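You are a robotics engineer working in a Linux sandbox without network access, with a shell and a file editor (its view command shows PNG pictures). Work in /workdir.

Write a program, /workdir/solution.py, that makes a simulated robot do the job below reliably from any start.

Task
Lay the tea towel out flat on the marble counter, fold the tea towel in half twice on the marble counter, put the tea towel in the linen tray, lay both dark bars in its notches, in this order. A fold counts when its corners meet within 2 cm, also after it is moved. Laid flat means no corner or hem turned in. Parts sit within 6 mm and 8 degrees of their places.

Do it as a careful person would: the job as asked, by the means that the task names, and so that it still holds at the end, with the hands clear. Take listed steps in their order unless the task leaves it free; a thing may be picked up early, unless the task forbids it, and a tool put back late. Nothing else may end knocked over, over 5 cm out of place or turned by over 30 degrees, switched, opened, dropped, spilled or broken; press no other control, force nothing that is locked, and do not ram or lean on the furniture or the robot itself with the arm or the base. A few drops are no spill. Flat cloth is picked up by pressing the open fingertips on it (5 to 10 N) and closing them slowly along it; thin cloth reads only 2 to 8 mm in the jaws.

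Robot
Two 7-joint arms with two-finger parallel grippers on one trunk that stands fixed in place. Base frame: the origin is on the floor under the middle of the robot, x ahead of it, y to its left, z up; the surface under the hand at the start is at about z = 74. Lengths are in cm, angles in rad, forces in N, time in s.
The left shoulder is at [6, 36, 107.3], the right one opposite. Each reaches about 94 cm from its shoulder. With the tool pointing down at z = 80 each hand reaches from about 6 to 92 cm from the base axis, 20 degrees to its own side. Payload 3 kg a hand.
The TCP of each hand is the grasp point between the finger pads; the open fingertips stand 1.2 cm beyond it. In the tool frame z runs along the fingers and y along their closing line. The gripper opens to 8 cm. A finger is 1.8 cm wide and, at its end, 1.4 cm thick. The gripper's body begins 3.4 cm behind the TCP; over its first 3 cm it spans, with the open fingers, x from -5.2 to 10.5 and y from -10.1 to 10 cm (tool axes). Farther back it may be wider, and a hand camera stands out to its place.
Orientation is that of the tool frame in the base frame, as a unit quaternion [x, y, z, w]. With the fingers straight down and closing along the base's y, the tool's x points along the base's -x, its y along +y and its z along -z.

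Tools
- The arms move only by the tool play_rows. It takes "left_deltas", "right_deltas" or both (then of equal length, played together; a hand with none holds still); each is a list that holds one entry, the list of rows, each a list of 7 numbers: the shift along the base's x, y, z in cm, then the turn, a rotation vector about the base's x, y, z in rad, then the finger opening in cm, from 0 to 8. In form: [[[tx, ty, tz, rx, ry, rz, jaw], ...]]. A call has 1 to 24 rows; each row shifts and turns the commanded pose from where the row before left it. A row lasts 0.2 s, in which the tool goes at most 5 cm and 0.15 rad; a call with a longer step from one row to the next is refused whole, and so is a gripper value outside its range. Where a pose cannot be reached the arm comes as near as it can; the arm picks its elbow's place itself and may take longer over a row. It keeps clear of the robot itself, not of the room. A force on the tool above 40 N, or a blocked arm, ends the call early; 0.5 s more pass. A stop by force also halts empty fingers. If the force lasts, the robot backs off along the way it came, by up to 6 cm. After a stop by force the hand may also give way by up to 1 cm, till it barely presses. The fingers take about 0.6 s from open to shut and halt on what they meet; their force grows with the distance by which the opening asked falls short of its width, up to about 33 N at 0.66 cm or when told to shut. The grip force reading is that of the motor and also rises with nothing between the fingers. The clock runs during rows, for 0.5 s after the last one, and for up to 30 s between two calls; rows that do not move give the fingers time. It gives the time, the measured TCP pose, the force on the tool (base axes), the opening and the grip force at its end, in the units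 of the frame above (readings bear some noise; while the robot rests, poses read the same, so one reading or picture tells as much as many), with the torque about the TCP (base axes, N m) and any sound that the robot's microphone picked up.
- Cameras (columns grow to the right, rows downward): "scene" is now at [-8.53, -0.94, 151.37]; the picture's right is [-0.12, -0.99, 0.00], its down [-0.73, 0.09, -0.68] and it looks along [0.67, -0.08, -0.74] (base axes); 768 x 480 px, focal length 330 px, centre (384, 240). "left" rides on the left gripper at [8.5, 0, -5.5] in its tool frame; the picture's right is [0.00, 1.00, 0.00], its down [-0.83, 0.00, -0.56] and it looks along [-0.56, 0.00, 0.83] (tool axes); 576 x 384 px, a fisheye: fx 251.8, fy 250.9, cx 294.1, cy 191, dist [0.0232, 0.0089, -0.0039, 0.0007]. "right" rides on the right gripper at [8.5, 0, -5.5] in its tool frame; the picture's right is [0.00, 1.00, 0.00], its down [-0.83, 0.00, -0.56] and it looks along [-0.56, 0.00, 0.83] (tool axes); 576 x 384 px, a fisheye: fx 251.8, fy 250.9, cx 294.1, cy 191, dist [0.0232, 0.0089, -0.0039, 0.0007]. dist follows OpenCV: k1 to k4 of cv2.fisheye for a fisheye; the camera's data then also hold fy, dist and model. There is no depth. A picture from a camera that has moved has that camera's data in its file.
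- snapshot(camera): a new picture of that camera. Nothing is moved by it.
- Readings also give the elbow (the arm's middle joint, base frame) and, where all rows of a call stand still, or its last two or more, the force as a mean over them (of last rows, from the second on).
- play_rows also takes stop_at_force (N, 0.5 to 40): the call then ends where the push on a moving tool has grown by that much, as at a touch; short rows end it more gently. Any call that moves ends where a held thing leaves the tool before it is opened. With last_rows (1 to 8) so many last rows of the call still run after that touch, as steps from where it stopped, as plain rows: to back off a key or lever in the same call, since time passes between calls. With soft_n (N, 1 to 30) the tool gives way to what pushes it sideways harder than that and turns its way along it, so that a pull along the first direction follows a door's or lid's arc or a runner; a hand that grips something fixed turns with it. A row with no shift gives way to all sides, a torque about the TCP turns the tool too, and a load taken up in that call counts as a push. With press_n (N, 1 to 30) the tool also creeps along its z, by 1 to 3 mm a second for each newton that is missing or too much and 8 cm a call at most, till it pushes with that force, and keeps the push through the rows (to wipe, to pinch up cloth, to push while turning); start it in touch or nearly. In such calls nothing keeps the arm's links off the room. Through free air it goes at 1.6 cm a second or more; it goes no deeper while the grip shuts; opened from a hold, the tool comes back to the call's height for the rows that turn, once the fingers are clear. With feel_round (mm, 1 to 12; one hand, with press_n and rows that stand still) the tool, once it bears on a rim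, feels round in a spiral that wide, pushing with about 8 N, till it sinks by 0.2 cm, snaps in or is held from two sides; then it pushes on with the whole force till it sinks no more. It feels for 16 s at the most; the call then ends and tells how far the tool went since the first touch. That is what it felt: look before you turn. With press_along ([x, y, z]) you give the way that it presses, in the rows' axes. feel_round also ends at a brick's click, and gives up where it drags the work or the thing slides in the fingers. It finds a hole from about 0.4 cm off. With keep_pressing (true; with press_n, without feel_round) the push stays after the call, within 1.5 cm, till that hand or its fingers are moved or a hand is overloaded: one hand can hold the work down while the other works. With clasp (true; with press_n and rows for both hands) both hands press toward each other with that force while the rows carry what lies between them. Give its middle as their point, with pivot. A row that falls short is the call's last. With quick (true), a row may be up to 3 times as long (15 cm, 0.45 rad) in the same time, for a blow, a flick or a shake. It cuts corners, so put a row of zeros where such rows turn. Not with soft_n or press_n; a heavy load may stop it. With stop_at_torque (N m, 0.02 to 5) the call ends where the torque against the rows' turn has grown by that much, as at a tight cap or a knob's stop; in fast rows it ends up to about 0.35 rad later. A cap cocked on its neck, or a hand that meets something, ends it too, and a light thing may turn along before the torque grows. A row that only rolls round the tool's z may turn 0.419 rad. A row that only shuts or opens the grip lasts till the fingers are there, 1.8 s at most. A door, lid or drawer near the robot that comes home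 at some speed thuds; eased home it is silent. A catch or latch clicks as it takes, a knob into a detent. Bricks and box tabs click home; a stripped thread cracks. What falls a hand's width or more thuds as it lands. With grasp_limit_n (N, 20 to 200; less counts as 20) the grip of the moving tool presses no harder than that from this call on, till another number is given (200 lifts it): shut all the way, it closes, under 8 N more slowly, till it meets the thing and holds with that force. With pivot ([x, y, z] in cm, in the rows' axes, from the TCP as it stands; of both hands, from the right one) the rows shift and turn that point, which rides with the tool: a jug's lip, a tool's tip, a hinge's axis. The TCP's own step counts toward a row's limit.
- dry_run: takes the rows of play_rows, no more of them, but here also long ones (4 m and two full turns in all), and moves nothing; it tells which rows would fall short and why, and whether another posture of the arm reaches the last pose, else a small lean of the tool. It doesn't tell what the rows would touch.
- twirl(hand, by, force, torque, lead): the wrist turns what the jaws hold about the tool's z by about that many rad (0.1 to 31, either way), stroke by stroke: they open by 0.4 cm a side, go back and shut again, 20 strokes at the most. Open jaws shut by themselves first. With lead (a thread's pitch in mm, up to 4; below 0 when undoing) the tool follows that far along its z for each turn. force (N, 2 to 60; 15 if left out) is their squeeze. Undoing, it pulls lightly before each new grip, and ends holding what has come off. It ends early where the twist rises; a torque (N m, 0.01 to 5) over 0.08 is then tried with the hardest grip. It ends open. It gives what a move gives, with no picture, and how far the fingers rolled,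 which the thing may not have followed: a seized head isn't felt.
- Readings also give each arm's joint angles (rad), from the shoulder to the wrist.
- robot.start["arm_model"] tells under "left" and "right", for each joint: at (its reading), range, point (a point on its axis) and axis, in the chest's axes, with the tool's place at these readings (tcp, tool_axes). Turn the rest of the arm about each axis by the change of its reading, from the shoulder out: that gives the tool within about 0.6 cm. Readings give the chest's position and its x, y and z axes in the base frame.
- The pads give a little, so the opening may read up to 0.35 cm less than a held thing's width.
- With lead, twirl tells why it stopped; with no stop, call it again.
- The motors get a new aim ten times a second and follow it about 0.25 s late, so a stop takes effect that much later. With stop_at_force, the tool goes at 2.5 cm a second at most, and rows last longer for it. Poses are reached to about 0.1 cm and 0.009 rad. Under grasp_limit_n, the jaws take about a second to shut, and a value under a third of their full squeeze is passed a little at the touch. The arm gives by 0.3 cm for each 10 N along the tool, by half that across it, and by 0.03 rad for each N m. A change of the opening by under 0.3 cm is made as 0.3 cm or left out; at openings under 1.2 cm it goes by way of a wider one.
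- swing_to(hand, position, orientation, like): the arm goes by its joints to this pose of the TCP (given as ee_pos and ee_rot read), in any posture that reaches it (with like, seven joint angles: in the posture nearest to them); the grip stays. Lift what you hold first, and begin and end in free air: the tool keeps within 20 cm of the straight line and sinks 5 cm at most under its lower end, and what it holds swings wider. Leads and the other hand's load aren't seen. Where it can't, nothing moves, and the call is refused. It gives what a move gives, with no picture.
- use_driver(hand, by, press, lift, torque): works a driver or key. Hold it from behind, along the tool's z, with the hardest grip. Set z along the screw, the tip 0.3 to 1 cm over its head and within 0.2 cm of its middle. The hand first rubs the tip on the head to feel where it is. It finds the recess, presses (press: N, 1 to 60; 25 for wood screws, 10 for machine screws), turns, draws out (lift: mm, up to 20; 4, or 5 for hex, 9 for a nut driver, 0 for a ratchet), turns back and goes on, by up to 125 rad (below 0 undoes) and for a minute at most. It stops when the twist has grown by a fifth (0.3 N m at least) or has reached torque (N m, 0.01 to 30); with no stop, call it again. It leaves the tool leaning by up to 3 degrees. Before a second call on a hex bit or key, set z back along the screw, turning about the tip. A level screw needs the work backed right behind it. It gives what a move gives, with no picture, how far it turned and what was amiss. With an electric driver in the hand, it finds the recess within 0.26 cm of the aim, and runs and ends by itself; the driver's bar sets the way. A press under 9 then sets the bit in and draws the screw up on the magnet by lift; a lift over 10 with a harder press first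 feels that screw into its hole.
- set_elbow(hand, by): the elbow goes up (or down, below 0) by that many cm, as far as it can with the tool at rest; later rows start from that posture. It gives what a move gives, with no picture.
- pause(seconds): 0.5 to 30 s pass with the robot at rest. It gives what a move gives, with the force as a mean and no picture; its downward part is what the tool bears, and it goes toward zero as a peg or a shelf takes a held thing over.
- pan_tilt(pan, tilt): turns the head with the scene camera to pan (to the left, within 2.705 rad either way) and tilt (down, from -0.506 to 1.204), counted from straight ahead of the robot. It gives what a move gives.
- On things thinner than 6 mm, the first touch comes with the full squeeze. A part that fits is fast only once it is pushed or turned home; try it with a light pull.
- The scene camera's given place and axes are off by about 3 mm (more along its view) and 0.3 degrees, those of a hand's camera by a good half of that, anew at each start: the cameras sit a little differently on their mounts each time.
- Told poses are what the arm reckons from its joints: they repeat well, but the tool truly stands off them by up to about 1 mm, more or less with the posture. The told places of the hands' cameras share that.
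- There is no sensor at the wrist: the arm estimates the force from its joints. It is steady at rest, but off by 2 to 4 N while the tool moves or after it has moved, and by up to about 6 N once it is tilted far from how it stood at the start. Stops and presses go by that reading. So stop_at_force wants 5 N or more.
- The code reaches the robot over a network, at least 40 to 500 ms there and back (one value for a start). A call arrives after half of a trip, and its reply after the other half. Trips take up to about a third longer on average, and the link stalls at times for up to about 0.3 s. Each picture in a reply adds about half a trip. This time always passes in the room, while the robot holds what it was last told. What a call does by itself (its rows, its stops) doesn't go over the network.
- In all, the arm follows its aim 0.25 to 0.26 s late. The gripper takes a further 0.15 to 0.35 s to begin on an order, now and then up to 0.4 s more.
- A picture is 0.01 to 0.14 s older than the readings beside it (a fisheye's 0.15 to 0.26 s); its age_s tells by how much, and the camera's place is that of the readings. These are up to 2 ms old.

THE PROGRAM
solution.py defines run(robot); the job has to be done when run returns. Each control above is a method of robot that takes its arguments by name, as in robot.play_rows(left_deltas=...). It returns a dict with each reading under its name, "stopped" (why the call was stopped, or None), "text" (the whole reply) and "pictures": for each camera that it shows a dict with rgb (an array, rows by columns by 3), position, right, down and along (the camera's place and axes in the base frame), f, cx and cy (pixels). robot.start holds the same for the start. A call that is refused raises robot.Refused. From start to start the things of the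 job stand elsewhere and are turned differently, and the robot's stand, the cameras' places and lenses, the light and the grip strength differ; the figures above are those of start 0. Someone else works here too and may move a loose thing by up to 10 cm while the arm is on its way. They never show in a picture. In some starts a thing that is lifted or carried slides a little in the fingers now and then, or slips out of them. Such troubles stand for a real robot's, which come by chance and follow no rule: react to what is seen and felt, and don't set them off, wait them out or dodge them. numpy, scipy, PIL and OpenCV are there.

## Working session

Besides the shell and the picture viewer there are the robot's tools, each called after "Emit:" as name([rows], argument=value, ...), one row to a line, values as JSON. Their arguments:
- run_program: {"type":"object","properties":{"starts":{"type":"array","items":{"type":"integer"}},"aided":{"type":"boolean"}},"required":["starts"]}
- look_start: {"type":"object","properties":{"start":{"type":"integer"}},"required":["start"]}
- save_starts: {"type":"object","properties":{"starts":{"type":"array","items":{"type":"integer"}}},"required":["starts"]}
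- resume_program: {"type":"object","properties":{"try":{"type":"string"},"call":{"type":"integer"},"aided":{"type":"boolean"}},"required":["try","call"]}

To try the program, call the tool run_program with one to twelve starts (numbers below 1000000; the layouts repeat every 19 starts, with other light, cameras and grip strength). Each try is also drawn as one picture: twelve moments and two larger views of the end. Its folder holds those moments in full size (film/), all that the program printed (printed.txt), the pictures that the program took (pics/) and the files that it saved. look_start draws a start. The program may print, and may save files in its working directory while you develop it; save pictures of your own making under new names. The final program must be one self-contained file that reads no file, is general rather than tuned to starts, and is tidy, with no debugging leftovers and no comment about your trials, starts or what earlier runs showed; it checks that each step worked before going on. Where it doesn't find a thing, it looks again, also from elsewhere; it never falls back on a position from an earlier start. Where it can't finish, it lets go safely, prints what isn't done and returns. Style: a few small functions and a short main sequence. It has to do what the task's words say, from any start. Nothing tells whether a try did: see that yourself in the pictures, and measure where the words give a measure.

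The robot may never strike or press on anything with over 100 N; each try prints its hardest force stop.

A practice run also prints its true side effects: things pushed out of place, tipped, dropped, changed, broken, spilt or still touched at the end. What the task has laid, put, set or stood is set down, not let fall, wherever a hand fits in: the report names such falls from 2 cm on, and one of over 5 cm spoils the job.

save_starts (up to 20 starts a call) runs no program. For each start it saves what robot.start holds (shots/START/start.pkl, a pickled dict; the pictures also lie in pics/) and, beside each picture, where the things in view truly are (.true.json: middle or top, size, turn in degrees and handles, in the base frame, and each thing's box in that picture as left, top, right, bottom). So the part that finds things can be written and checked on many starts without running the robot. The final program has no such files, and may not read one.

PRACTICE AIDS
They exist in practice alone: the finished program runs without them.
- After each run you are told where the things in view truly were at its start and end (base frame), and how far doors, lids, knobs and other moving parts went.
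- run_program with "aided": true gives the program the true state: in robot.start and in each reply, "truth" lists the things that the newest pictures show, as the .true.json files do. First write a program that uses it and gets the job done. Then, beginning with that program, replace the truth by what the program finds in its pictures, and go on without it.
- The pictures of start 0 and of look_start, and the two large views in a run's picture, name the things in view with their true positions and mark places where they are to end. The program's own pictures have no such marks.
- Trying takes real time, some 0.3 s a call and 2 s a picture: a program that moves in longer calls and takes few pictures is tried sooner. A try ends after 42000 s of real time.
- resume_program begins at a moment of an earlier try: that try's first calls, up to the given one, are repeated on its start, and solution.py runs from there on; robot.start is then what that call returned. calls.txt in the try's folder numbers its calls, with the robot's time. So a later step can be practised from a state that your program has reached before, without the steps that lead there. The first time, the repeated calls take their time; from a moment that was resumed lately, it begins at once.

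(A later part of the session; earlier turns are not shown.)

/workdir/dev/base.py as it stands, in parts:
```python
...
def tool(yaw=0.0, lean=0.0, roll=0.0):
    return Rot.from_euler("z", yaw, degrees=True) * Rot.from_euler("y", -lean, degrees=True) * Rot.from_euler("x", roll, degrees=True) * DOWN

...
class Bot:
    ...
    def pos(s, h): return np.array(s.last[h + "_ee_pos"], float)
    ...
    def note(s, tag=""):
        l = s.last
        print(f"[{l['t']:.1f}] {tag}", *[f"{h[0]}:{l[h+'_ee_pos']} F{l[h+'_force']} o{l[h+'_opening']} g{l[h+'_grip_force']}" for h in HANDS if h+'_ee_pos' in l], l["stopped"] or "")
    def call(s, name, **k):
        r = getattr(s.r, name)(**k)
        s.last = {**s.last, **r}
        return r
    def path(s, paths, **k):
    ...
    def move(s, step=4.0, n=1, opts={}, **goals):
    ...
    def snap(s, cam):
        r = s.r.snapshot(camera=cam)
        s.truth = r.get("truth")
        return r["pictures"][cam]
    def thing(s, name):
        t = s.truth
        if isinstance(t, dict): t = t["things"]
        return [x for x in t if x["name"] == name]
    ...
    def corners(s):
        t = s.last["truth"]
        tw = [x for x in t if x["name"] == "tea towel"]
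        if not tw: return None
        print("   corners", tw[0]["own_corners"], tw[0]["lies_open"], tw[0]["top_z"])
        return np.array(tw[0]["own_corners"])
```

Emit:
run_program(starts=[0,1,7,8], aided=true)

```text
start 0: the program ran to its end; ended at 21 s after 11 calls; force stops 0; side effects: tea towel is still touched; picture: runs/003_start0/film.png
truly, at the start (base frame, cm): tea towel middle [66.6, 24.0, 76.1], its own corners [[51.0, 19.4, 74.1], [65.8, 16.9, 74.1], [74.7, 32.6, 74.1], [68.4, 25.5, 81.4]], 22% lying open; marble counter top [75.0, -9.0, 74.0], turned 90.0 degrees; linen tray top [73.5, -47.0, 74.8], turned -90.0 degrees; dark bar middle [51.5, -42.7, 74.8], turned -93.0 degrees; dark bar middle [56.5, -46.5, 74.8], turned -92.0 degrees; wing nut middle [55.0, 47.5, 75.2], turned -120.0 degrees; thick washer middle [66.5, 48.5, 74.4], turned -90.0 degrees; pusher block middle [74.0, 47.5, 75.8], turned -90.0 degrees; linen tray middle [73.5, -47.0, 76.3], turned -90.0 degrees; wing nut middle [59.5, 54.5, 75.2], turned -70.0 degrees
truly, at the end (base frame, cm): tea towel middle [66.6, 16.6, 75.8], its own corners [[63.5, 35.0, 78.6], [59.8, 14.9, 74.1], [70.4, 10.7, 74.1], [68.2, 23.5, 74.1]], 24% lying open; marble counter top [75.0, -9.0, 74.0], turned 90.0 degrees; linen tray top [73.5, -47.0, 74.8], turned -90.0 degrees; dark bar middle [51.5, -42.7, 74.8], turned -93.0 degrees; dark bar middle [56.5, -46.5, 74.8], turned -92.0 degrees; thick washer middle [66.5, 48.5, 74.4], turned -90.0 degrees; wing nut middle [55.0, 47.5, 75.2], turned -120.0 degrees; pusher block middle [74.0, 47.5, 75.8], turned -90.0 degrees; wing nut middle [59.5, 54.5, 75.2], turned -70.0 degrees; thick washer middle [67.5, 55.0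, 74.4], turned -90.0 degrees; mailer leaflet middle [93.9, -11.1, 88.7], turned -78.0 degrees; follower disc middle [78.0, 55.0, 75.8], turned -90.0 degrees; press bar middle [53.5, 70.0, 74.9], turned -88.0 degrees; press base middle [70.0, 71.0, 81.6], turned -90.0 degrees; fudge box middle [65.9, 23.2, 41.0], turned -16.0 degrees
truly, parts that move: blue mailer left inner wall turns from 90 (shut) to 0 (open) degrees: -0 at the start, -0 to -0 on the way, -0 at the end
[6.9] pinch l:[53.28, 19.29, 75.4] F[-0.8, -0.2, 5.7] o0.29 g33.3 r:[55.47, -34.03, 105.01] F[-0.6, 1.3, 1.5] o8.0 g0.0 
68.27675247192383
[11.7] hang l:[63.52, 10.99, 132.02] F[0.4, 1.4, -0.5] o0.29 g32.7 r:[55.49, -34.03, 105.01] F[-1.0, 1.0, 1.9] o8.0 g0.1 
   corners [[61.4, 11.0, 130.7], [58.3, 9.4, 91.7], [73.3, 10.5, 78.7], [70.9, 16.8, 102.0]] 0.09 132.5
119.87353229522705
[13.1] hang l:[63.41, 5.45, 131.4] F[-0.2, 0.4, -0.6] o0.29 g32.9 r:[55.46, -34.03, 105.0] F[0.3, 0.2, 1.7] o8.0 g0.1 
   corners [[61.3, 5.8, 130.1], [58.5, 1.1, 91.2], [71.2, 2.5, 78.0], [67.4, 12.7, 101.1]] 0.09 131.9
[18.5] laid l:[63.43, 33.07, 80.05] F[-0.9, 0.5, 0.2] o0.29 g32.8 r:[55.44, -34.01, 105.02] F[0.0, -0.8, 1.5] o8.0 g0.0 
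   corners [[63.5, 35.0, 78.5], [59.8, 14.9, 74.1], [70.4, 10.7, 74.1], [68.2, 23.5, 74.1]] 0.24 80.5
205.97147059440613
   corners [[63.5, 35.0, 78.6], [59.8, 14.9, 74.1], [70.4, 10.7, 74.1], [68.2, 23.5, 74.1]] 0.24 80.6
246.27704095840454

start 1: the program ran to its end; ended at 22 s after 11 calls; force stops 0; side effects: tea towel is still touched; picture: runs/003_start1/film.png
truly, at the start (base frame, cm): tea towel middle [62.6, 39.8, 76.1], its own corners [[47.0, 38.2, 74.1], [60.8, 33.1, 74.1], [70.7, 47.9, 74.1], [62.8, 39.2, 79.0]], 21% lying open; marble counter top [64.9, 1.0, 74.0], turned 90.0 degrees; linen tray top [63.5, -37.0, 74.8], turned -90.0 degrees; dark bar middle [41.1, -30.4, 74.8], turned -88.0 degrees; dark bar middle [45.8, -35.5, 74.8], turned -91.0 degrees; linen tray middle [63.5, -37.0, 76.3], turned -90.0 degrees; mailer leaflet middle [78.6, 12.8, 88.7], turned -93.0 degrees; pusher block middle [64.0, 57.5, 75.8], turned -90.0 degrees; thick washer middle [56.5, 58.5, 74.4], turned -90.0 degrees; hopper lid middle [70.5, -58.3, 74.7], turned -90.0 degrees; wing nut middle [45.0, 57.5, 75.2], turned -120.0 degrees
truly, at the end (base frame, cm): tea towel middle [51.7, 17.3, 74.8], its own corners [[53.5, 44.8, 80.1], [56.4, 15.6, 74.1], [53.2, -9.4, 74.1], [59.2, 25.1, 74.1]], 51% lying open; marble counter top [64.9, 1.0, 74.0], turned 90.0 degrees; linen tray top [63.5, -37.0, 74.8], turned -90.0 degrees; dark bar middle [41.1, -30.4, 74.8], turned -88.0 degrees; dark bar middle [45.8, -35.5, 74.8], turned -91.0 degrees; thick washer middle [56.5, 58.5, 74.4], turned -90.0 degrees; wing nut middle [45.0, 57.5, 75.2], turned -120.0 degrees; pusher block middle [64.0, 57.5, 75.8], turned -90.0 degrees; wing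 nut middle [49.5, 64.5, 75.2], turned -70.0 degrees; thick washer middle [57.5, 65.0, 74.4], turned -90.0 degrees; mailer leaflet middle [78.6, 12.8, 88.7], turned -93.0 degrees; follower disc middle [68.0, 65.0, 75.8], turned -90.0 degrees; press bar middle [43.5, 80.0, 74.9], turned -88.0 degrees; press base middle [60.0, 81.0, 81.6], turned -90.0 degrees
truly, parts that move: blue mailer left inner wall turns from 90 (shut) to 0 (open) degrees: -0 at the start, -0 to -0 on the way, -0 at the end
[6.4] pinch l:[49.36, 38.17, 75.37] F[-1.9, -2.6, 4.2] o0.83 g32.4 r:[45.39, -24.02, 105.02] F[-1.0, 0.9, 0.1] o8.0 g0.0 
54.66442251205444
[11.0] hang l:[53.39, 21.02, 132.02] F[-0.8, 0.7, -1.9] o0.83 g32.6 r:[45.4, -24.0, 105.03] F[-1.2, -1.5, 0.2] o8.0 g0.0 
   corners [[51.9, 20.9, 132.8], [46.7, 23.1, 88.1], [58.4, 15.6, 75.2], [57.6, 23.9, 98.8]] 0.07 132.8
91.95214557647705
[13.6] hang l:[53.39, -6.99, 129.95] F[-2.5, 0.1, -2.3] o0.85 g33.6 r:[45.4, -24.0, 105.03] F[0.0, -1.1, 0.9] o8.0 g0.2 
   corners [[52.7, -6.1, 130.9], [59.7, -6.6, 86.3], [53.5, -14.3, 74.1], [57.1, -7.9, 96.4]] 0.08 130.9
[19.1] laid l:[53.43, 42.91, 80.1] F[-1.8, -0.1, -0.4] o0.85 g34.2 r:[45.4, -24.04, 105.02] F[0.5, -1.2, -0.2] o8.0 g0.0 
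   corners [[53.6, 44.8, 80.2], [56.4, 15.6, 74.1], [53.2, -9.4, 74.1], [59.2, 25.1, 74.1]] 0.51 80.2
169.86703062057495
   corners [[53.5, 44.8, 80.2], [56.4, 15.6, 74.1], [53.2, -9.4, 74.1], [59.2, 25.1, 74.1]] 0.51 80.2
199.1303629875183

start 7: the program ran to its end; ended at 23 s after 11 calls; force stops 0; side effects: tea towel is still touched; picture: runs/003_start7/film.png
truly, at the start (base frame, cm): tea towel middle [57.1, 19.9, 76.0], its own corners [[41.4, 24.2, 74.1], [53.5, 14.0, 74.1], [69.8, 21.6, 74.1], [62.9, 31.0, 74.1]], 24% lying open; marble counter top [60.0, -14.0, 74.0], turned 90.0 degrees; linen tray top [58.5, -52.0, 74.8], turned -90.0 degrees; dark bar middle [34.4, -50.7, 74.8], turned -100.0 degrees; dark bar middle [40.2, -51.5, 74.8], turned -90.0 degrees; linen tray middle [58.5, -52.0, 76.3], turned -90.0 degrees
truly, at the end (base frame, cm): tea towel middle [50.0, 2.6, 75.0], its own corners [[48.5, 30.1, 79.5], [45.5, 0.5, 74.1], [52.8, -10.8, 74.1], [48.8, 9.3, 74.1]], 35% lying open; marble counter top [60.0, -14.0, 74.0], turned 90.0 degrees; linen tray top [58.5, -52.0, 74.8], turned -90.0 degrees; dark bar middle [34.4, -50.7, 74.8], turned -100.0 degrees; dark bar middle [40.2, -51.5, 74.8], turned -90.0 degrees; thick washer middle [51.5, 43.5, 74.4], turned -90.0 degrees; wing nut middle [40.0, 42.5, 75.2], turned -120.0 degrees; pusher block middle [59.0, 42.5, 75.8], turned -90.0 degrees; wing nut middle [44.5, 49.5, 75.2], turned -70.0 degrees; thick washer middle [52.5, 50.0, 74.4], turned -90.0 degrees; mailer leaflet middle [78.5, -10.1, 88.7], turned -98.0 degrees; follower disc middle [63.0, 50.0, 75.8], turned -90.0 degrees; press bar middle [38.5, 65.0, 74.9], turned -88.0 degrees; press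 base middle [55.0, 66.0, 81.6], turned -90.0 degrees
[7.2] pinch l:[43.72, 24.14, 75.4] F[-0.2, 1.7, 4.1] o0.19 g41.1 r:[40.45, -39.04, 104.96] F[-2.5, -0.5, 0.6] o7.99 g0.1 
61.44223093986511
[11.8] hang l:[48.52, 5.96, 131.98] F[0.0, 0.7, -1.4] o0.19 g41.5 r:[40.45, -39.01, 104.98] F[-0.6, 0.7, 1.7] o7.99 g0.1 
   corners [[46.6, 6.0, 131.6], [42.8, 2.9, 87.5], [50.8, 6.3, 74.8], [43.0, 1.1, 99.4]] 0.08 131.6
100.15752625465393
[14.2] hang l:[48.44, -14.35, 130.5] F[1.0, 0.0, -0.8] o0.19 g40.7 r:[40.45, -39.05, 104.96] F[-0.3, 0.5, 0.3] o7.99 g0.2 
   corners [[46.8, -13.3, 130.1], [45.7, -12.7, 85.7], [52.0, -12.8, 74.1], [46.3, -11.4, 97.2]] 0.08 130.2
[19.7] laid l:[48.44, 28.04, 79.9] F[0.6, -1.2, -0.8] o0.19 g41.1 r:[40.46, -39.01, 104.96] F[0.3, 0.8, 0.1] o7.99 g0.0 
   corners [[48.4, 30.1, 79.6], [45.5, 0.5, 74.1], [52.8, -10.8, 74.1], [48.7, 9.3, 74.1]] 0.35 79.6
191.83283734321594
   corners [[48.5, 30.1, 79.5], [45.5, 0.5, 74.1], [52.8, -10.8, 74.1], [48.8, 9.3, 74.1]] 0.35 79.6
223.8019027709961

start 8: the program ran to its end; ended at 28 s after 11 calls; force stops 0; side effects: none; picture: runs/003_start8/film.png
truly, at the start (base frame, cm): tea towel middle [64.1, 29.6, 76.4], its own corners [[49.0, 34.7, 74.1], [59.4, 24.3, 74.2], [76.2, 32.4, 74.1], [62.6, 24.4, 78.0]], 20% lying open; marble counter top [69.9, -4.0, 74.0], turned 90.0 degrees; linen tray top [68.5, -42.0, 74.8], turned -90.0 degrees; dark bar middle [44.0, -40.4, 74.8], turned -94.0 degrees; dark bar middle [50.0, -38.5, 74.8], turned -91.0 degrees; mailer leaflet middle [83.2, 5.1, 88.7], turned -91.0 degrees; linen tray middle [68.5, -42.0, 76.3], turned -90.0 degrees
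truly, at the end (base frame, cm): tea towel middle [64.1, 29.8, 76.3], its own corners [[49.0, 34.7, 74.2], [59.4, 24.3, 74.2], [76.2, 32.4, 74.1], [62.5, 24.6, 78.0]], 21% lying open; marble counter top [69.9, -4.0, 74.0], turned 90.0 degrees; linen tray top [68.5, -42.0, 74.8], turned -90.0 degrees; dark bar middle [44.0, -40.4, 74.8], turned -94.0 degrees; dark bar middle [50.0, -38.5, 74.8], turned -91.0 degrees; thick washer middle [61.5, 53.5, 74.4], turned -90.0 degrees; wing nut middle [50.0, 52.5, 75.2], turned -120.0 degrees; pusher block middle [69.0, 52.5, 75.8], turned -90.0 degrees; wing nut middle [54.5, 59.5, 75.2], turned -70.0 degrees; thick washer middle [62.5, 60.0, 74.4], turned -90.0 degrees; mailer leaflet middle [83.2, 5.1, 88.7], turned -91.0 degrees; follower disc middle [73.0, 60.0, 75.8], turned -90.0 degrees; press bar middle [48.5, 75.0, 74.9], turned -88.0 degrees; press base middle [65.0, 76.0, 81.6], turned -90.0 degrees
[11.2] pinch l:[51.43, 34.65, 75.4] F[0.6, -0.3, 7.2] o0.22 g4.7 r:[50.4, -29.0, 105.01] F[-0.1, 0.6, -1.4] o8.01 g0.1 
89.66636776924133
[15.9] hang l:[58.4, 16.05, 132.06] F[0.9, 0.9, -0.4] o0.02 g0.1 r:[50.42, -28.97, 105.02] F[-0.2, -0.7, -1.2] o8.01 g0.0 
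   corners [[49.0, 34.7, 74.2], [59.4, 24.3, 74.2], [76.2, 32.4, 74.1], [62.5, 24.6, 78.0]] 0.21 80.9
109.55999112129211
[18.5] hang l:[58.33, -3.82, 130.5] F[0.7, 1.3, 0.2] o0.02 g0.0 r:[50.4, -28.97, 105.01] F[1.4, -0.3, 0.3] o8.01 g0.1 
   corners [[49.0, 34.7, 74.2], [59.4, 24.3, 74.2], [76.2, 32.4, 74.1], [62.5, 24.6, 78.0]] 0.21 80.9
[24.3] laid l:[58.39, 37.94, 79.91] F[0.2, 0.5, -0.3] o0.02 g0.1 r:[50.39, -29.0, 105.0] F[0.1, 0.1, -2.3] o8.01 g0.1 
   corners [[49.0, 34.7, 74.2], [59.4, 24.3, 74.2], [76.2, 32.4, 74.1], [62.5, 24.6, 78.0]] 0.21 80.9
130.94954299926758
   corners [[49.0, 34.7, 74.2], [59.4, 24.3, 74.2], [76.2, 32.4, 74.1], [62.5, 24.6, 78.0]] 0.21 80.9
140.82056522369385
```

```bash
cd /workdir; ls -la --time-style=full-iso runs runs/*/printed.txt
```

```text
-rw-r--r-- 1 agent agent 6332 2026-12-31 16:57:54.001580332 +0000 runs/002_start0/printed.txt
-rw-r--r-- 1 agent agent  968 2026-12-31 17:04:52.729561527 +0000 runs/003_start0/printed.txt
-rw-r--r-- 1 agent agent  973 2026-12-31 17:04:05.817563634 +0000 runs/003_start1/printed.txt
-rw-r--r-- 1 agent agent  972 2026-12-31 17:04:29.765562558 +0000 runs/003_start7/printed.txt
-rw-r--r-- 1 agent agent  964 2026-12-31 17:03:04.261566398 +0000 runs/003_start8/printed.txt

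runs:
total 28
drwxr-xr-x 7 agent agent 4096 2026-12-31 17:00:45.541572628 +0000 .
drwxr-xr-x 8 agent agent 4096 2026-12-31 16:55:22.033587156 +0000 ..
drwxr-xr-x 4 agent agent 4096 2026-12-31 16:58:22.045579072 +0000 002_start0
drwxr-xr-x 4 agent agent 4096 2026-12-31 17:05:53.997558776 +0000 003_start0
drwxr-xr-x 4 agent agent 4096 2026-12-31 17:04:35.609562296 +0000 003_start1
drwxr-xr-x 4 agent agent 4096 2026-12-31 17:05:17.969560394 +0000 003_start7
drwxr-xr-x 4 agent agent 4096 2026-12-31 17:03:17.293565813 +0000 003_start8
```

```bash
cd /workdir/runs && cat 003_start8/calls.txt; cat 003_start1/calls.txt; ls 003_start8/pics 003_start1/pics; python3 -c "
import cv2,numpy as np,glob
rows=[]
for s in (0,1,7):
    a=cv2.imread(sorted(glob.glob(f'003_start{s}/pics/*right.png'))[-1])
    b=cv2.imread(sorted(glob.glob(f'003_start{s}/pics/*scene.png'))[-1])[40:424,60:700]
    rows.append(np.hstack([a,b]))
cv2.imwrite('../v/a.png',np.vstack(rows))
"
```

```text
1 2.3 s play_rows
2 3.6 s play_rows
3 11.2 s play_rows
4 12.5 s play_rows
5 15.9 s play_rows
6 18.5 s play_rows
7 18.7 s snapshot
8 24.3 s play_rows
9 26.8 s play_rows
10 27.0 s snapshot
11 27.3 s snapshot
1 2.4 s play_rows
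2 3.6 s play_rows
3 6.4 s play_rows
4 8.4 s play_rows
5 11.0 s play_rows
6 13.6 s play_rows
7 13.7 s snapshot
8 19.1 s play_rows
9 21.5 s play_rows
10 21.6 s snapshot
11 21.8 s snapshot
003_start1/pics:
000_left.json
000_left.png
000_right.json
000_right.png
000_scene.json
000_scene.png
009_scene.json
009_scene.png
013_right.json
013_right.png
014_scene.json
014_scene.png

003_start8/pics:
000_left.json
000_left.png
000_right.json
000_right.png
000_scene.json
000_scene.png
009_scene.json
009_scene.png
013_right.json
013_right.png
014_scene.json
014_scene.png
```

View /workdir/v/a.png

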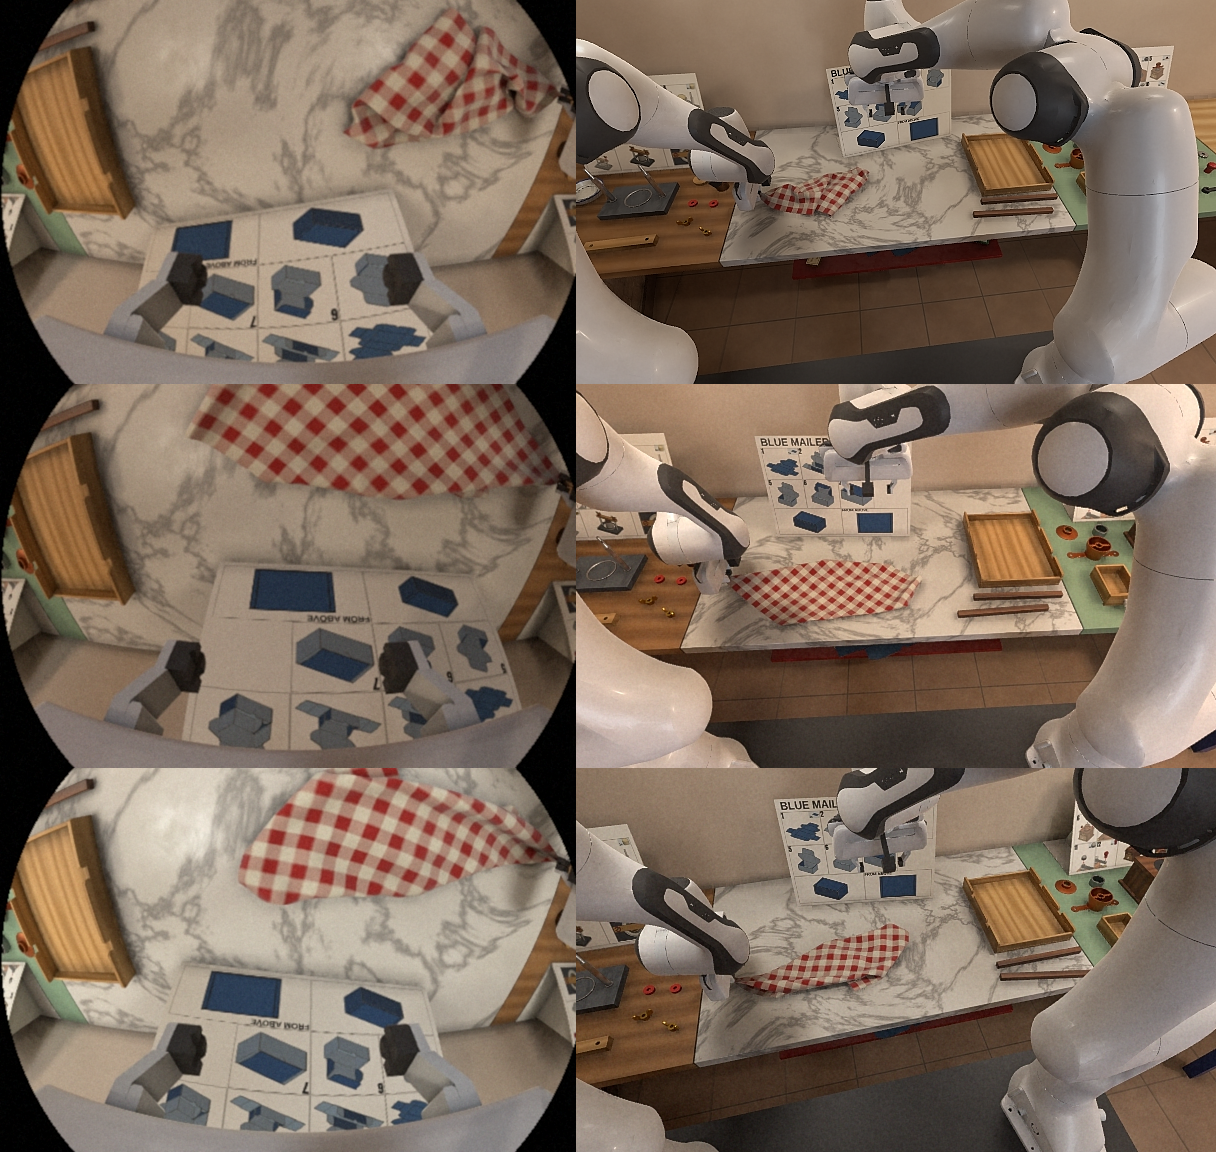

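View /workdir/runs/003_start8/film.png

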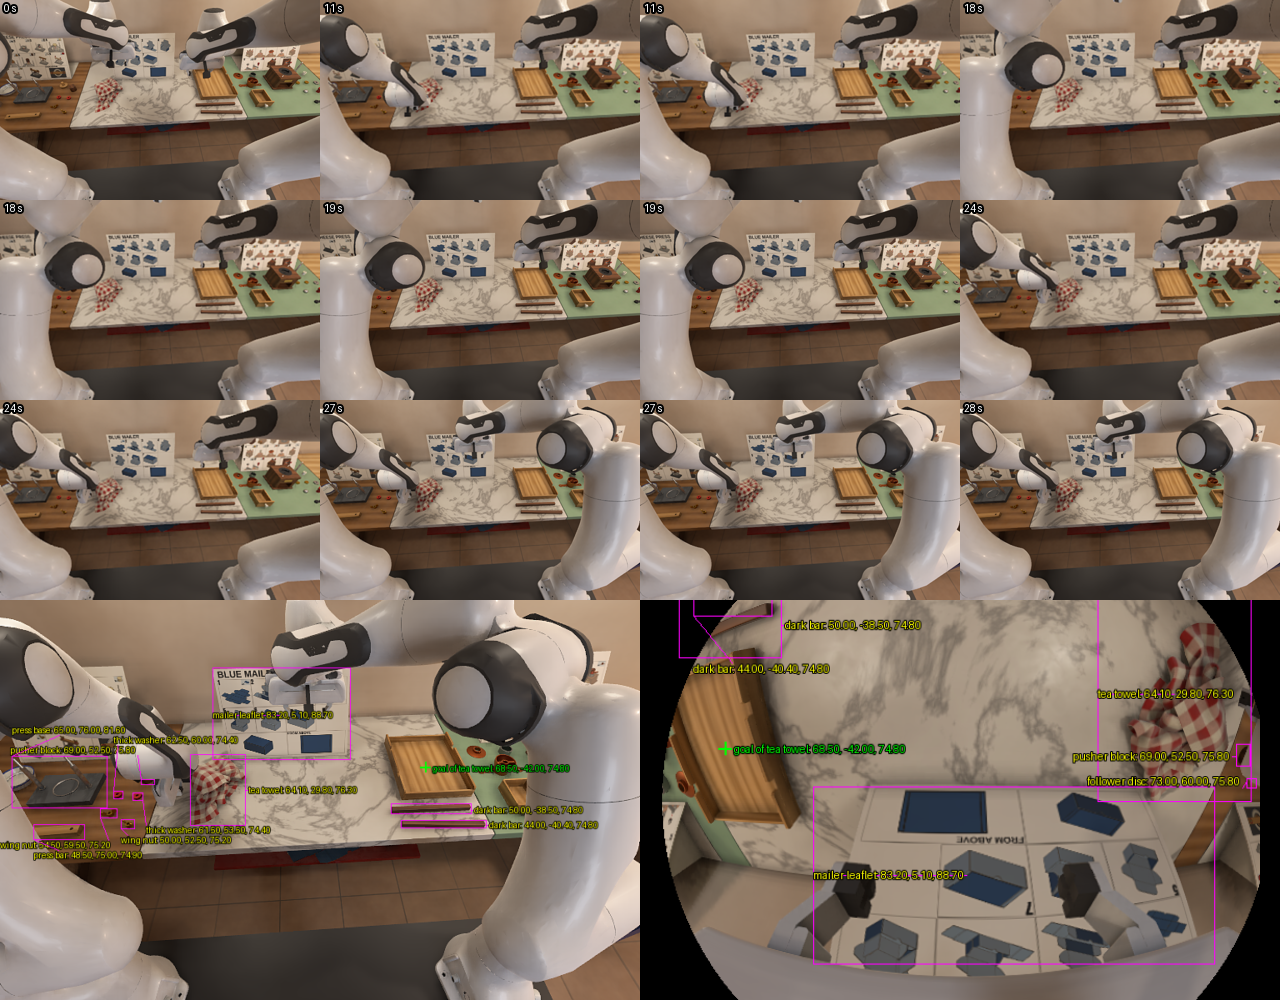

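```bash
cd /workdir && cat > dev/tools.py <<'EOF'
import cv2,numpy as np,json,pickle,glob,os,sys
def proj(c,P):
    d=np.asarray(P,float)-c['position']
    x,y,z=d@c['right'],d@c['down'],d@c['along']
    if 'dist' in c:
        r=np.maximum(np.hypot(x,y),1e-9);th=np.arctan2(r,z);k=c['dist']
        td=th*(1+k[0]*th**2+k[1]*th**4+k[2]*th**6+k[3]*th**8)
        return np.stack([c['cx']+c['f']*td*x/r,c['cy']+c['fy']*td*y/r],-1)
    return np.stack([c['cx']+c['f']*x/z,c['cy']+c['f']*y/z],-1)
def load(p):
    p=p[:-4] if p.endswith('.png') else p
    c=json.load(open(p+'.json'))
    for k in('position','right','down','along','dist'):
        if k in c:c[k]=np.array(c[k],float)
    c['rgb']=cv2.imread(p+'.png')[...,::-1].copy()
    return c
def top(c,x0,x1,y0,y1,s,z=74.1):
    X,Y=np.meshgrid(x1-np.arange(int((x1-x0)*s))/s,y1-np.arange(int((y1-y0)*s))/s,indexing='ij')
    uv=proj(c,np.stack([X,Y,np.full_like(X,z)],-1)).astype('f')
    return cv2.remap(c['rgb'][...,::-1].copy(),uv[...,0],uv[...,1],cv2.INTER_CUBIC)
def truth(i,name):
    out=[]
    for c in('scene','left','right'):
        for x in json.load(open(f'/workdir/shots/{i}/pics/000_{c}.true.json'))['things']:
            x.pop('box',None)
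            if x['name']==name and x not in out: out.append(x)
    return out
def grid(ims,n):
    h=max(i.shape[0] for i in ims);w=max(i.shape[1] for i in ims)
    ims=[cv2.copyMakeBorder(i,0,h-i.shape[0],0,w-i.shape[1],0) for i in ims]
    while len(ims)%n: ims.append(ims[0]*0)
    return np.vstack([np.hstack(ims[i:i+n]) for i in range(0,len(ims),n)])
EOF
python3 -c "
import sys;sys.path.insert(0,'dev')
from tools import *
out=[]
for i in range(19):
    cx,cy,_=truth(i,'marble counter')[0]['top']
    c=load(f'shots/{i}/pics/000_scene')
    s=3.4
    im=top(c,cx-33,cx+32,cy-54,cy+54,s)
    cv2.line(im,(0,int((32+29.5-35.5)*s)),(1000,int((32+29.5-35.5)*s)),(0,255,0),1)
    cv2.putText(im,str(i),(5,20),0,.7,(0,255,0),2)
    out.append(im)
cv2.imwrite('v/a.png',grid(out,4))
"
```

```text
(no output)
```

View /workdir/v/a.png

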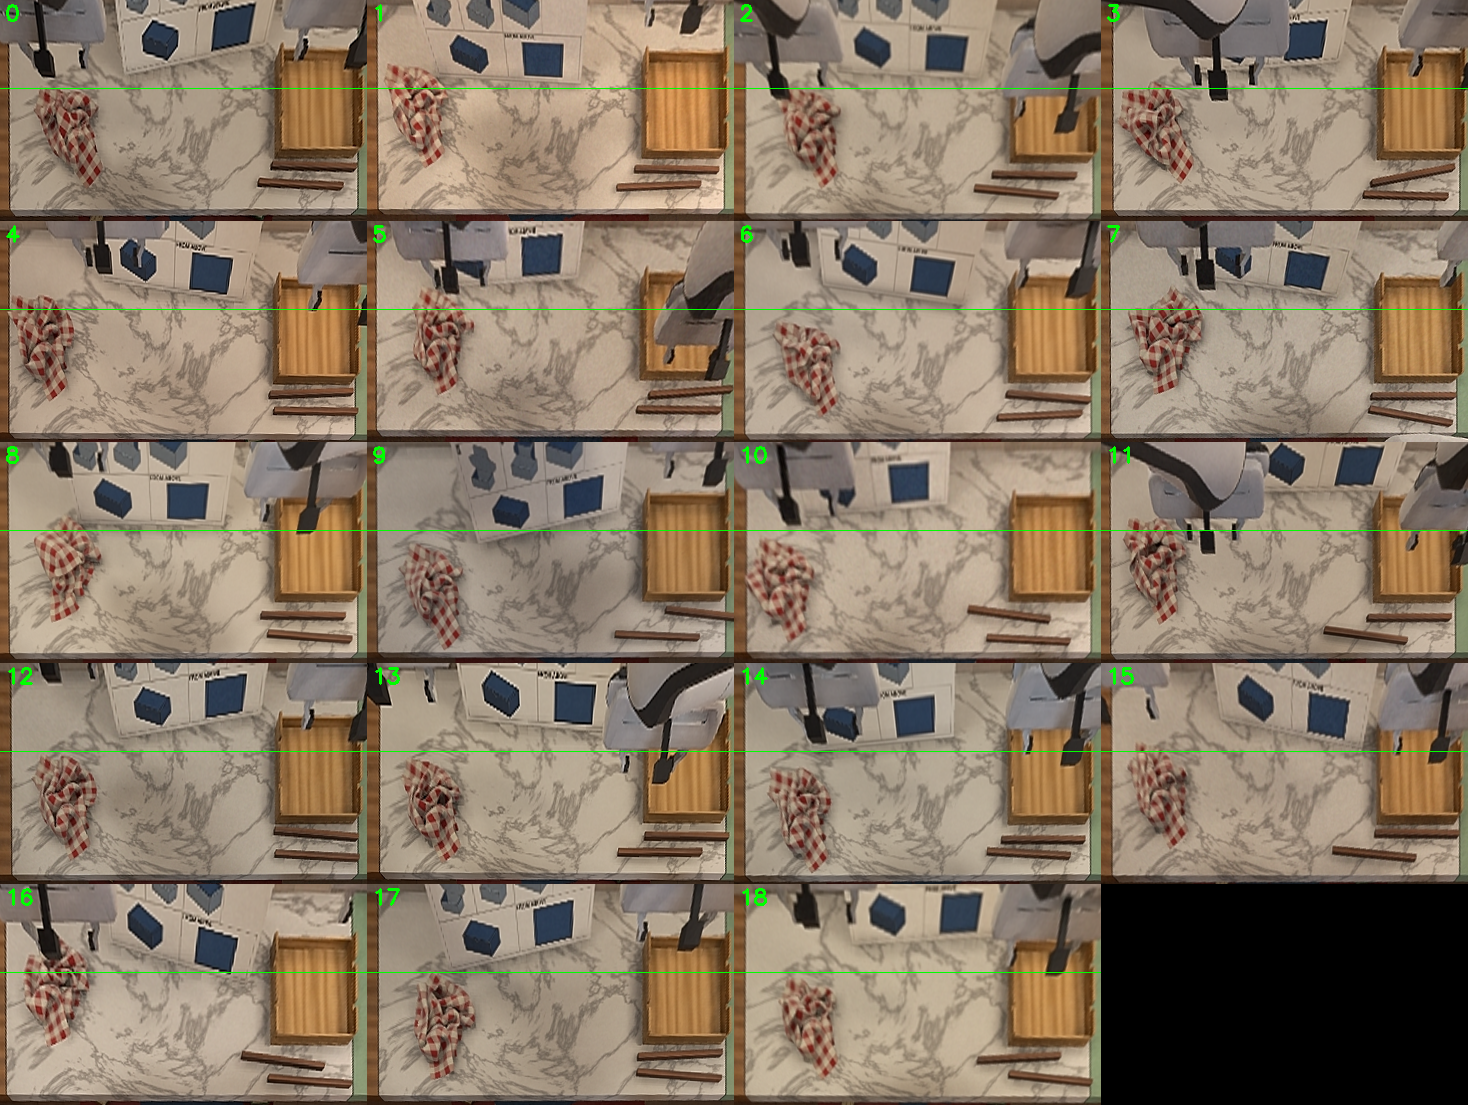

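```bash
cd /workdir && python3 -c "
import sys;sys.path.insert(0,'dev')
from tools import *
def mark(im,x1,y1,s,pts):
    for p in pts: cv2.circle(im,(int((y1-p[1])*s),int((x1-p[0])*s)),3,(255,0,0),-1)
    return im
a=mark(top(load('runs/002_start0/pics/010_left'),48,62,12,26,40),62,26,40,[(51,19.4)])
b=mark(top(load('runs/002_start0/pics/002_left'),48,62,12,26,40),62,26,40,[(51,19.4)])
c=mark(top(load('runs/003_start1/pics/013_right'),45,66,-14,42,22),66,42,22,[(53.2,-9.4)])
cv2.imwrite('v/a.png',grid([np.hstack([a,b]),c],1))
"
```

```text
(no output)
```

View /workdir/v/a.png

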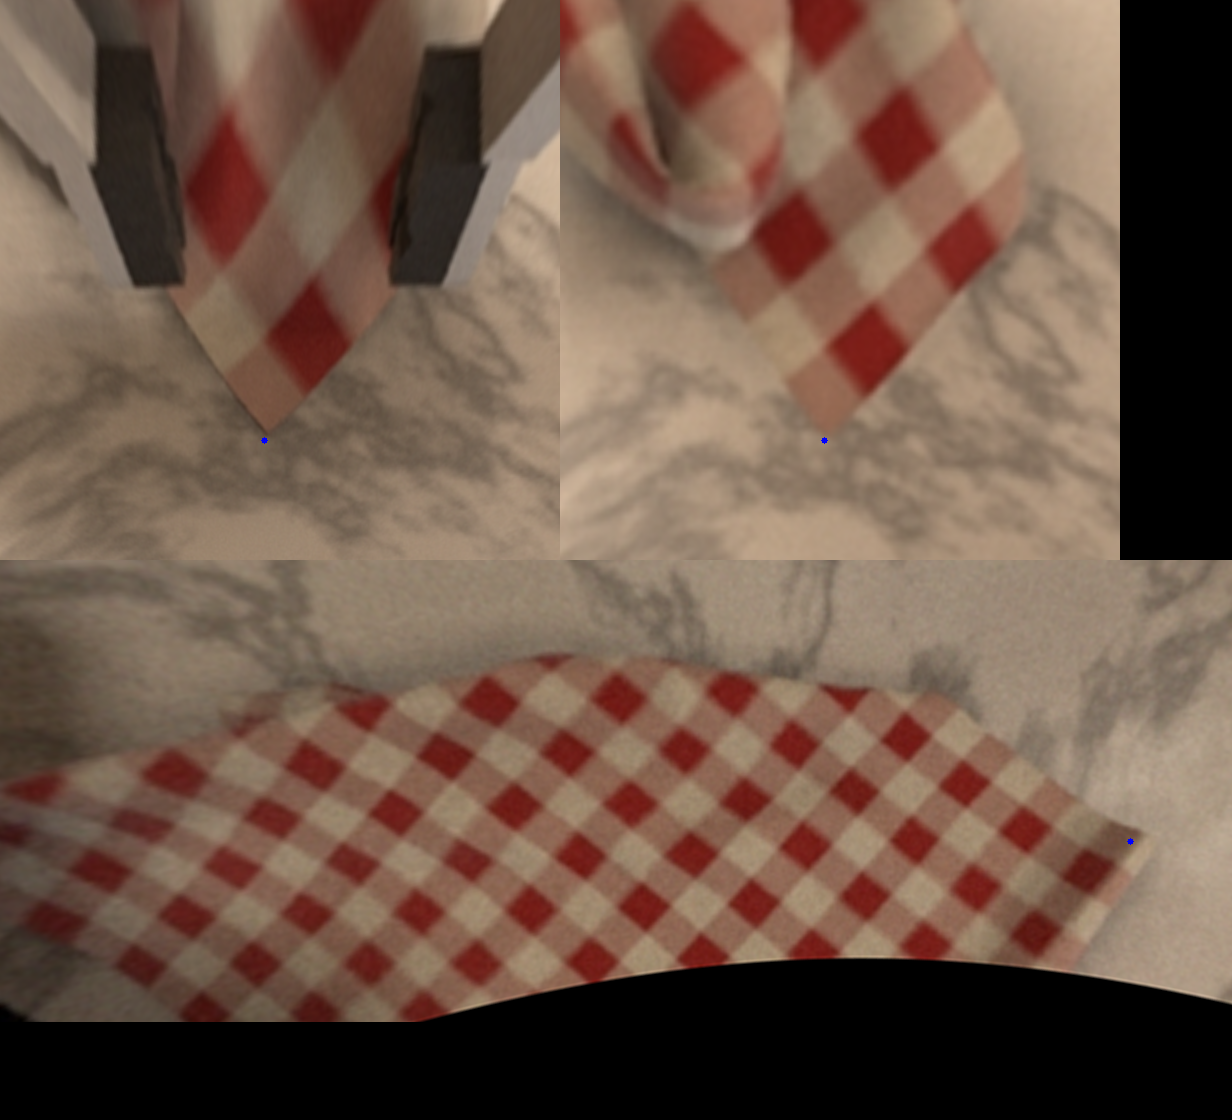

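```bash
cd /workdir && cat >> dev/base.py <<'EOF'

SHOULDER = {"left": np.array([6, 36, 107.3]), "right": np.array([6, -36, 107.3])}
def stretch(h, p, R):
    z = R.apply([0, 0, 1]); v = np.asarray(p) - 20.7 * z - SHOULDER[h]
    par = v @ z
    return np.hypot(par, np.linalg.norm(v - par * z) - 8.8)
def fit(h, p, R, lim=68):
    d = np.asarray(p, float) - SHOULDER[h]; d[2] = 0; d /= np.linalg.norm(d)
    ax = np.cross(d, [0, 0, 1])
    for a in np.radians(np.arange(0, 80, 2)):
        Q = Rot.from_rotvec(ax * a) * R
        if stretch(h, p, Q) <= lim: break
    return (np.asarray(p, float), Q)
def unit(v):
    v = np.array(v, float); v[2] = 0
    return v / np.linalg.norm(v)
def heading(u): return np.degrees(np.arctan2(u[1], u[0]))
def go(b, tag, step=4.0, **g):
    r = b.move(step=step, **{h: (*fit(h, a[0], a[1]), a[2] if len(a) > 2 else None) for h, a in g.items()})
    b.note(tag)
    if any(np.linalg.norm(b.pos(h) - a[0]) > 0.8 for h, a in g.items()): print("SHORT", r["text"].split("head pan")[-1])
    return b.corners()
def pinch2(b, h, w, force=7):
    rows = [[0,0,0,0,0,0,float(w)]]*3 + [[0,0,0,0,0,0,float(j)] for j in np.arange(w - .5, 1.1, -.5)] + [[0,0,0,0,0,0,0.0]] * 4
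    r = b.call("play_rows", **{k + "_deltas": [rows] for k in h}, press_n=force)
    for k in h: b.jaw[k] = 0
    b.note("pinch"); print(r["text"].split("head pan")[-1][30:])
def corner_pinch(b, h, c, u, d=2.8, w=3.2, shots=True):
    g = np.array([*(c + d * u)[:2], 0]); R = tool(heading(u))
    go(b, "over", **{h: (g + [0, 0, 84], R, w)})
    if shots: b.snap(h)
    b.move(step=2, **{h: (g + [0, 0, 75.5], R, w)})
    pinch2(b, [h], w)
    if shots: b.snap(h)
    return g
EOF
cat > dev/e3.py <<'EOF'
def run(robot):
    b = Bot(robot)
    b.truth = robot.start["truth"]
    cx, cy, _ = b.thing("marble counter")[0]["top"]
    F = cx - 29.5
    tw = b.thing("tea towel")[0]
    C = np.array(tw["own_corners"])
    u = unit(np.array(tw["centre"]) - C[0]); u = Rot.from_euler("z", -10, degrees=True).apply(u)
    g = corner_pinch(b, "left", C[0], u)
    go(b, "up", left=([g[0], g[1], 105], tool(-20)), right=([F+8, cy-35, 105], tool(40)))
    go(b, "hang", left=([F+14, cy+15, 134], tool(-60)))
    go(b, "hang2", step=3, left=([F+14, cy-8, 133], tool(-90)))
    go(b, "lay", step=3, left=([F+14, cy+30, 92], tool(-90)))
    C = go(b, "drag", step=3, left=([F+14, cy+48, 84], tool(-90)))
    go(b, "look", right=([F+12, cy+5, 108], tool(0)))
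    b.snap("right"); b.snap("scene")
    g = corner_pinch(b, "right", C[2], unit(C[0] - C[2]))
    go(b, "up", right=([g[0], g[1], 84], tool(90)))
    C = go(b, "both", left=([F+26, cy+45, 108], tool(-90)), right=([F+26, cy-5, 108], tool(90)))
    b.snap("scene")
    go(b, "front", left=([F+2, cy+45, 106], tool(-90)), right=([F+2, cy-5, 106], tool(90)))
    C = go(b, "lay", step=2.5, left=([F+24, cy+45, 80], tool(-90)), right=([F+24, cy-5, 80], tool(90)))
    b.snap("scene")
    go(b, "down", step=2.5, left=([F+24, cy+45, 77], tool(-90)))
    b.move(n=3, left=(None, None, 4))
    C = go(b, "look", left=([F+12, cy+25, 108], tool(0), 8))
    b.snap("left"); b.snap("scene")
EOF
cat dev/base.py dev/e3.py > solution.py
```

```text
(no output)
```

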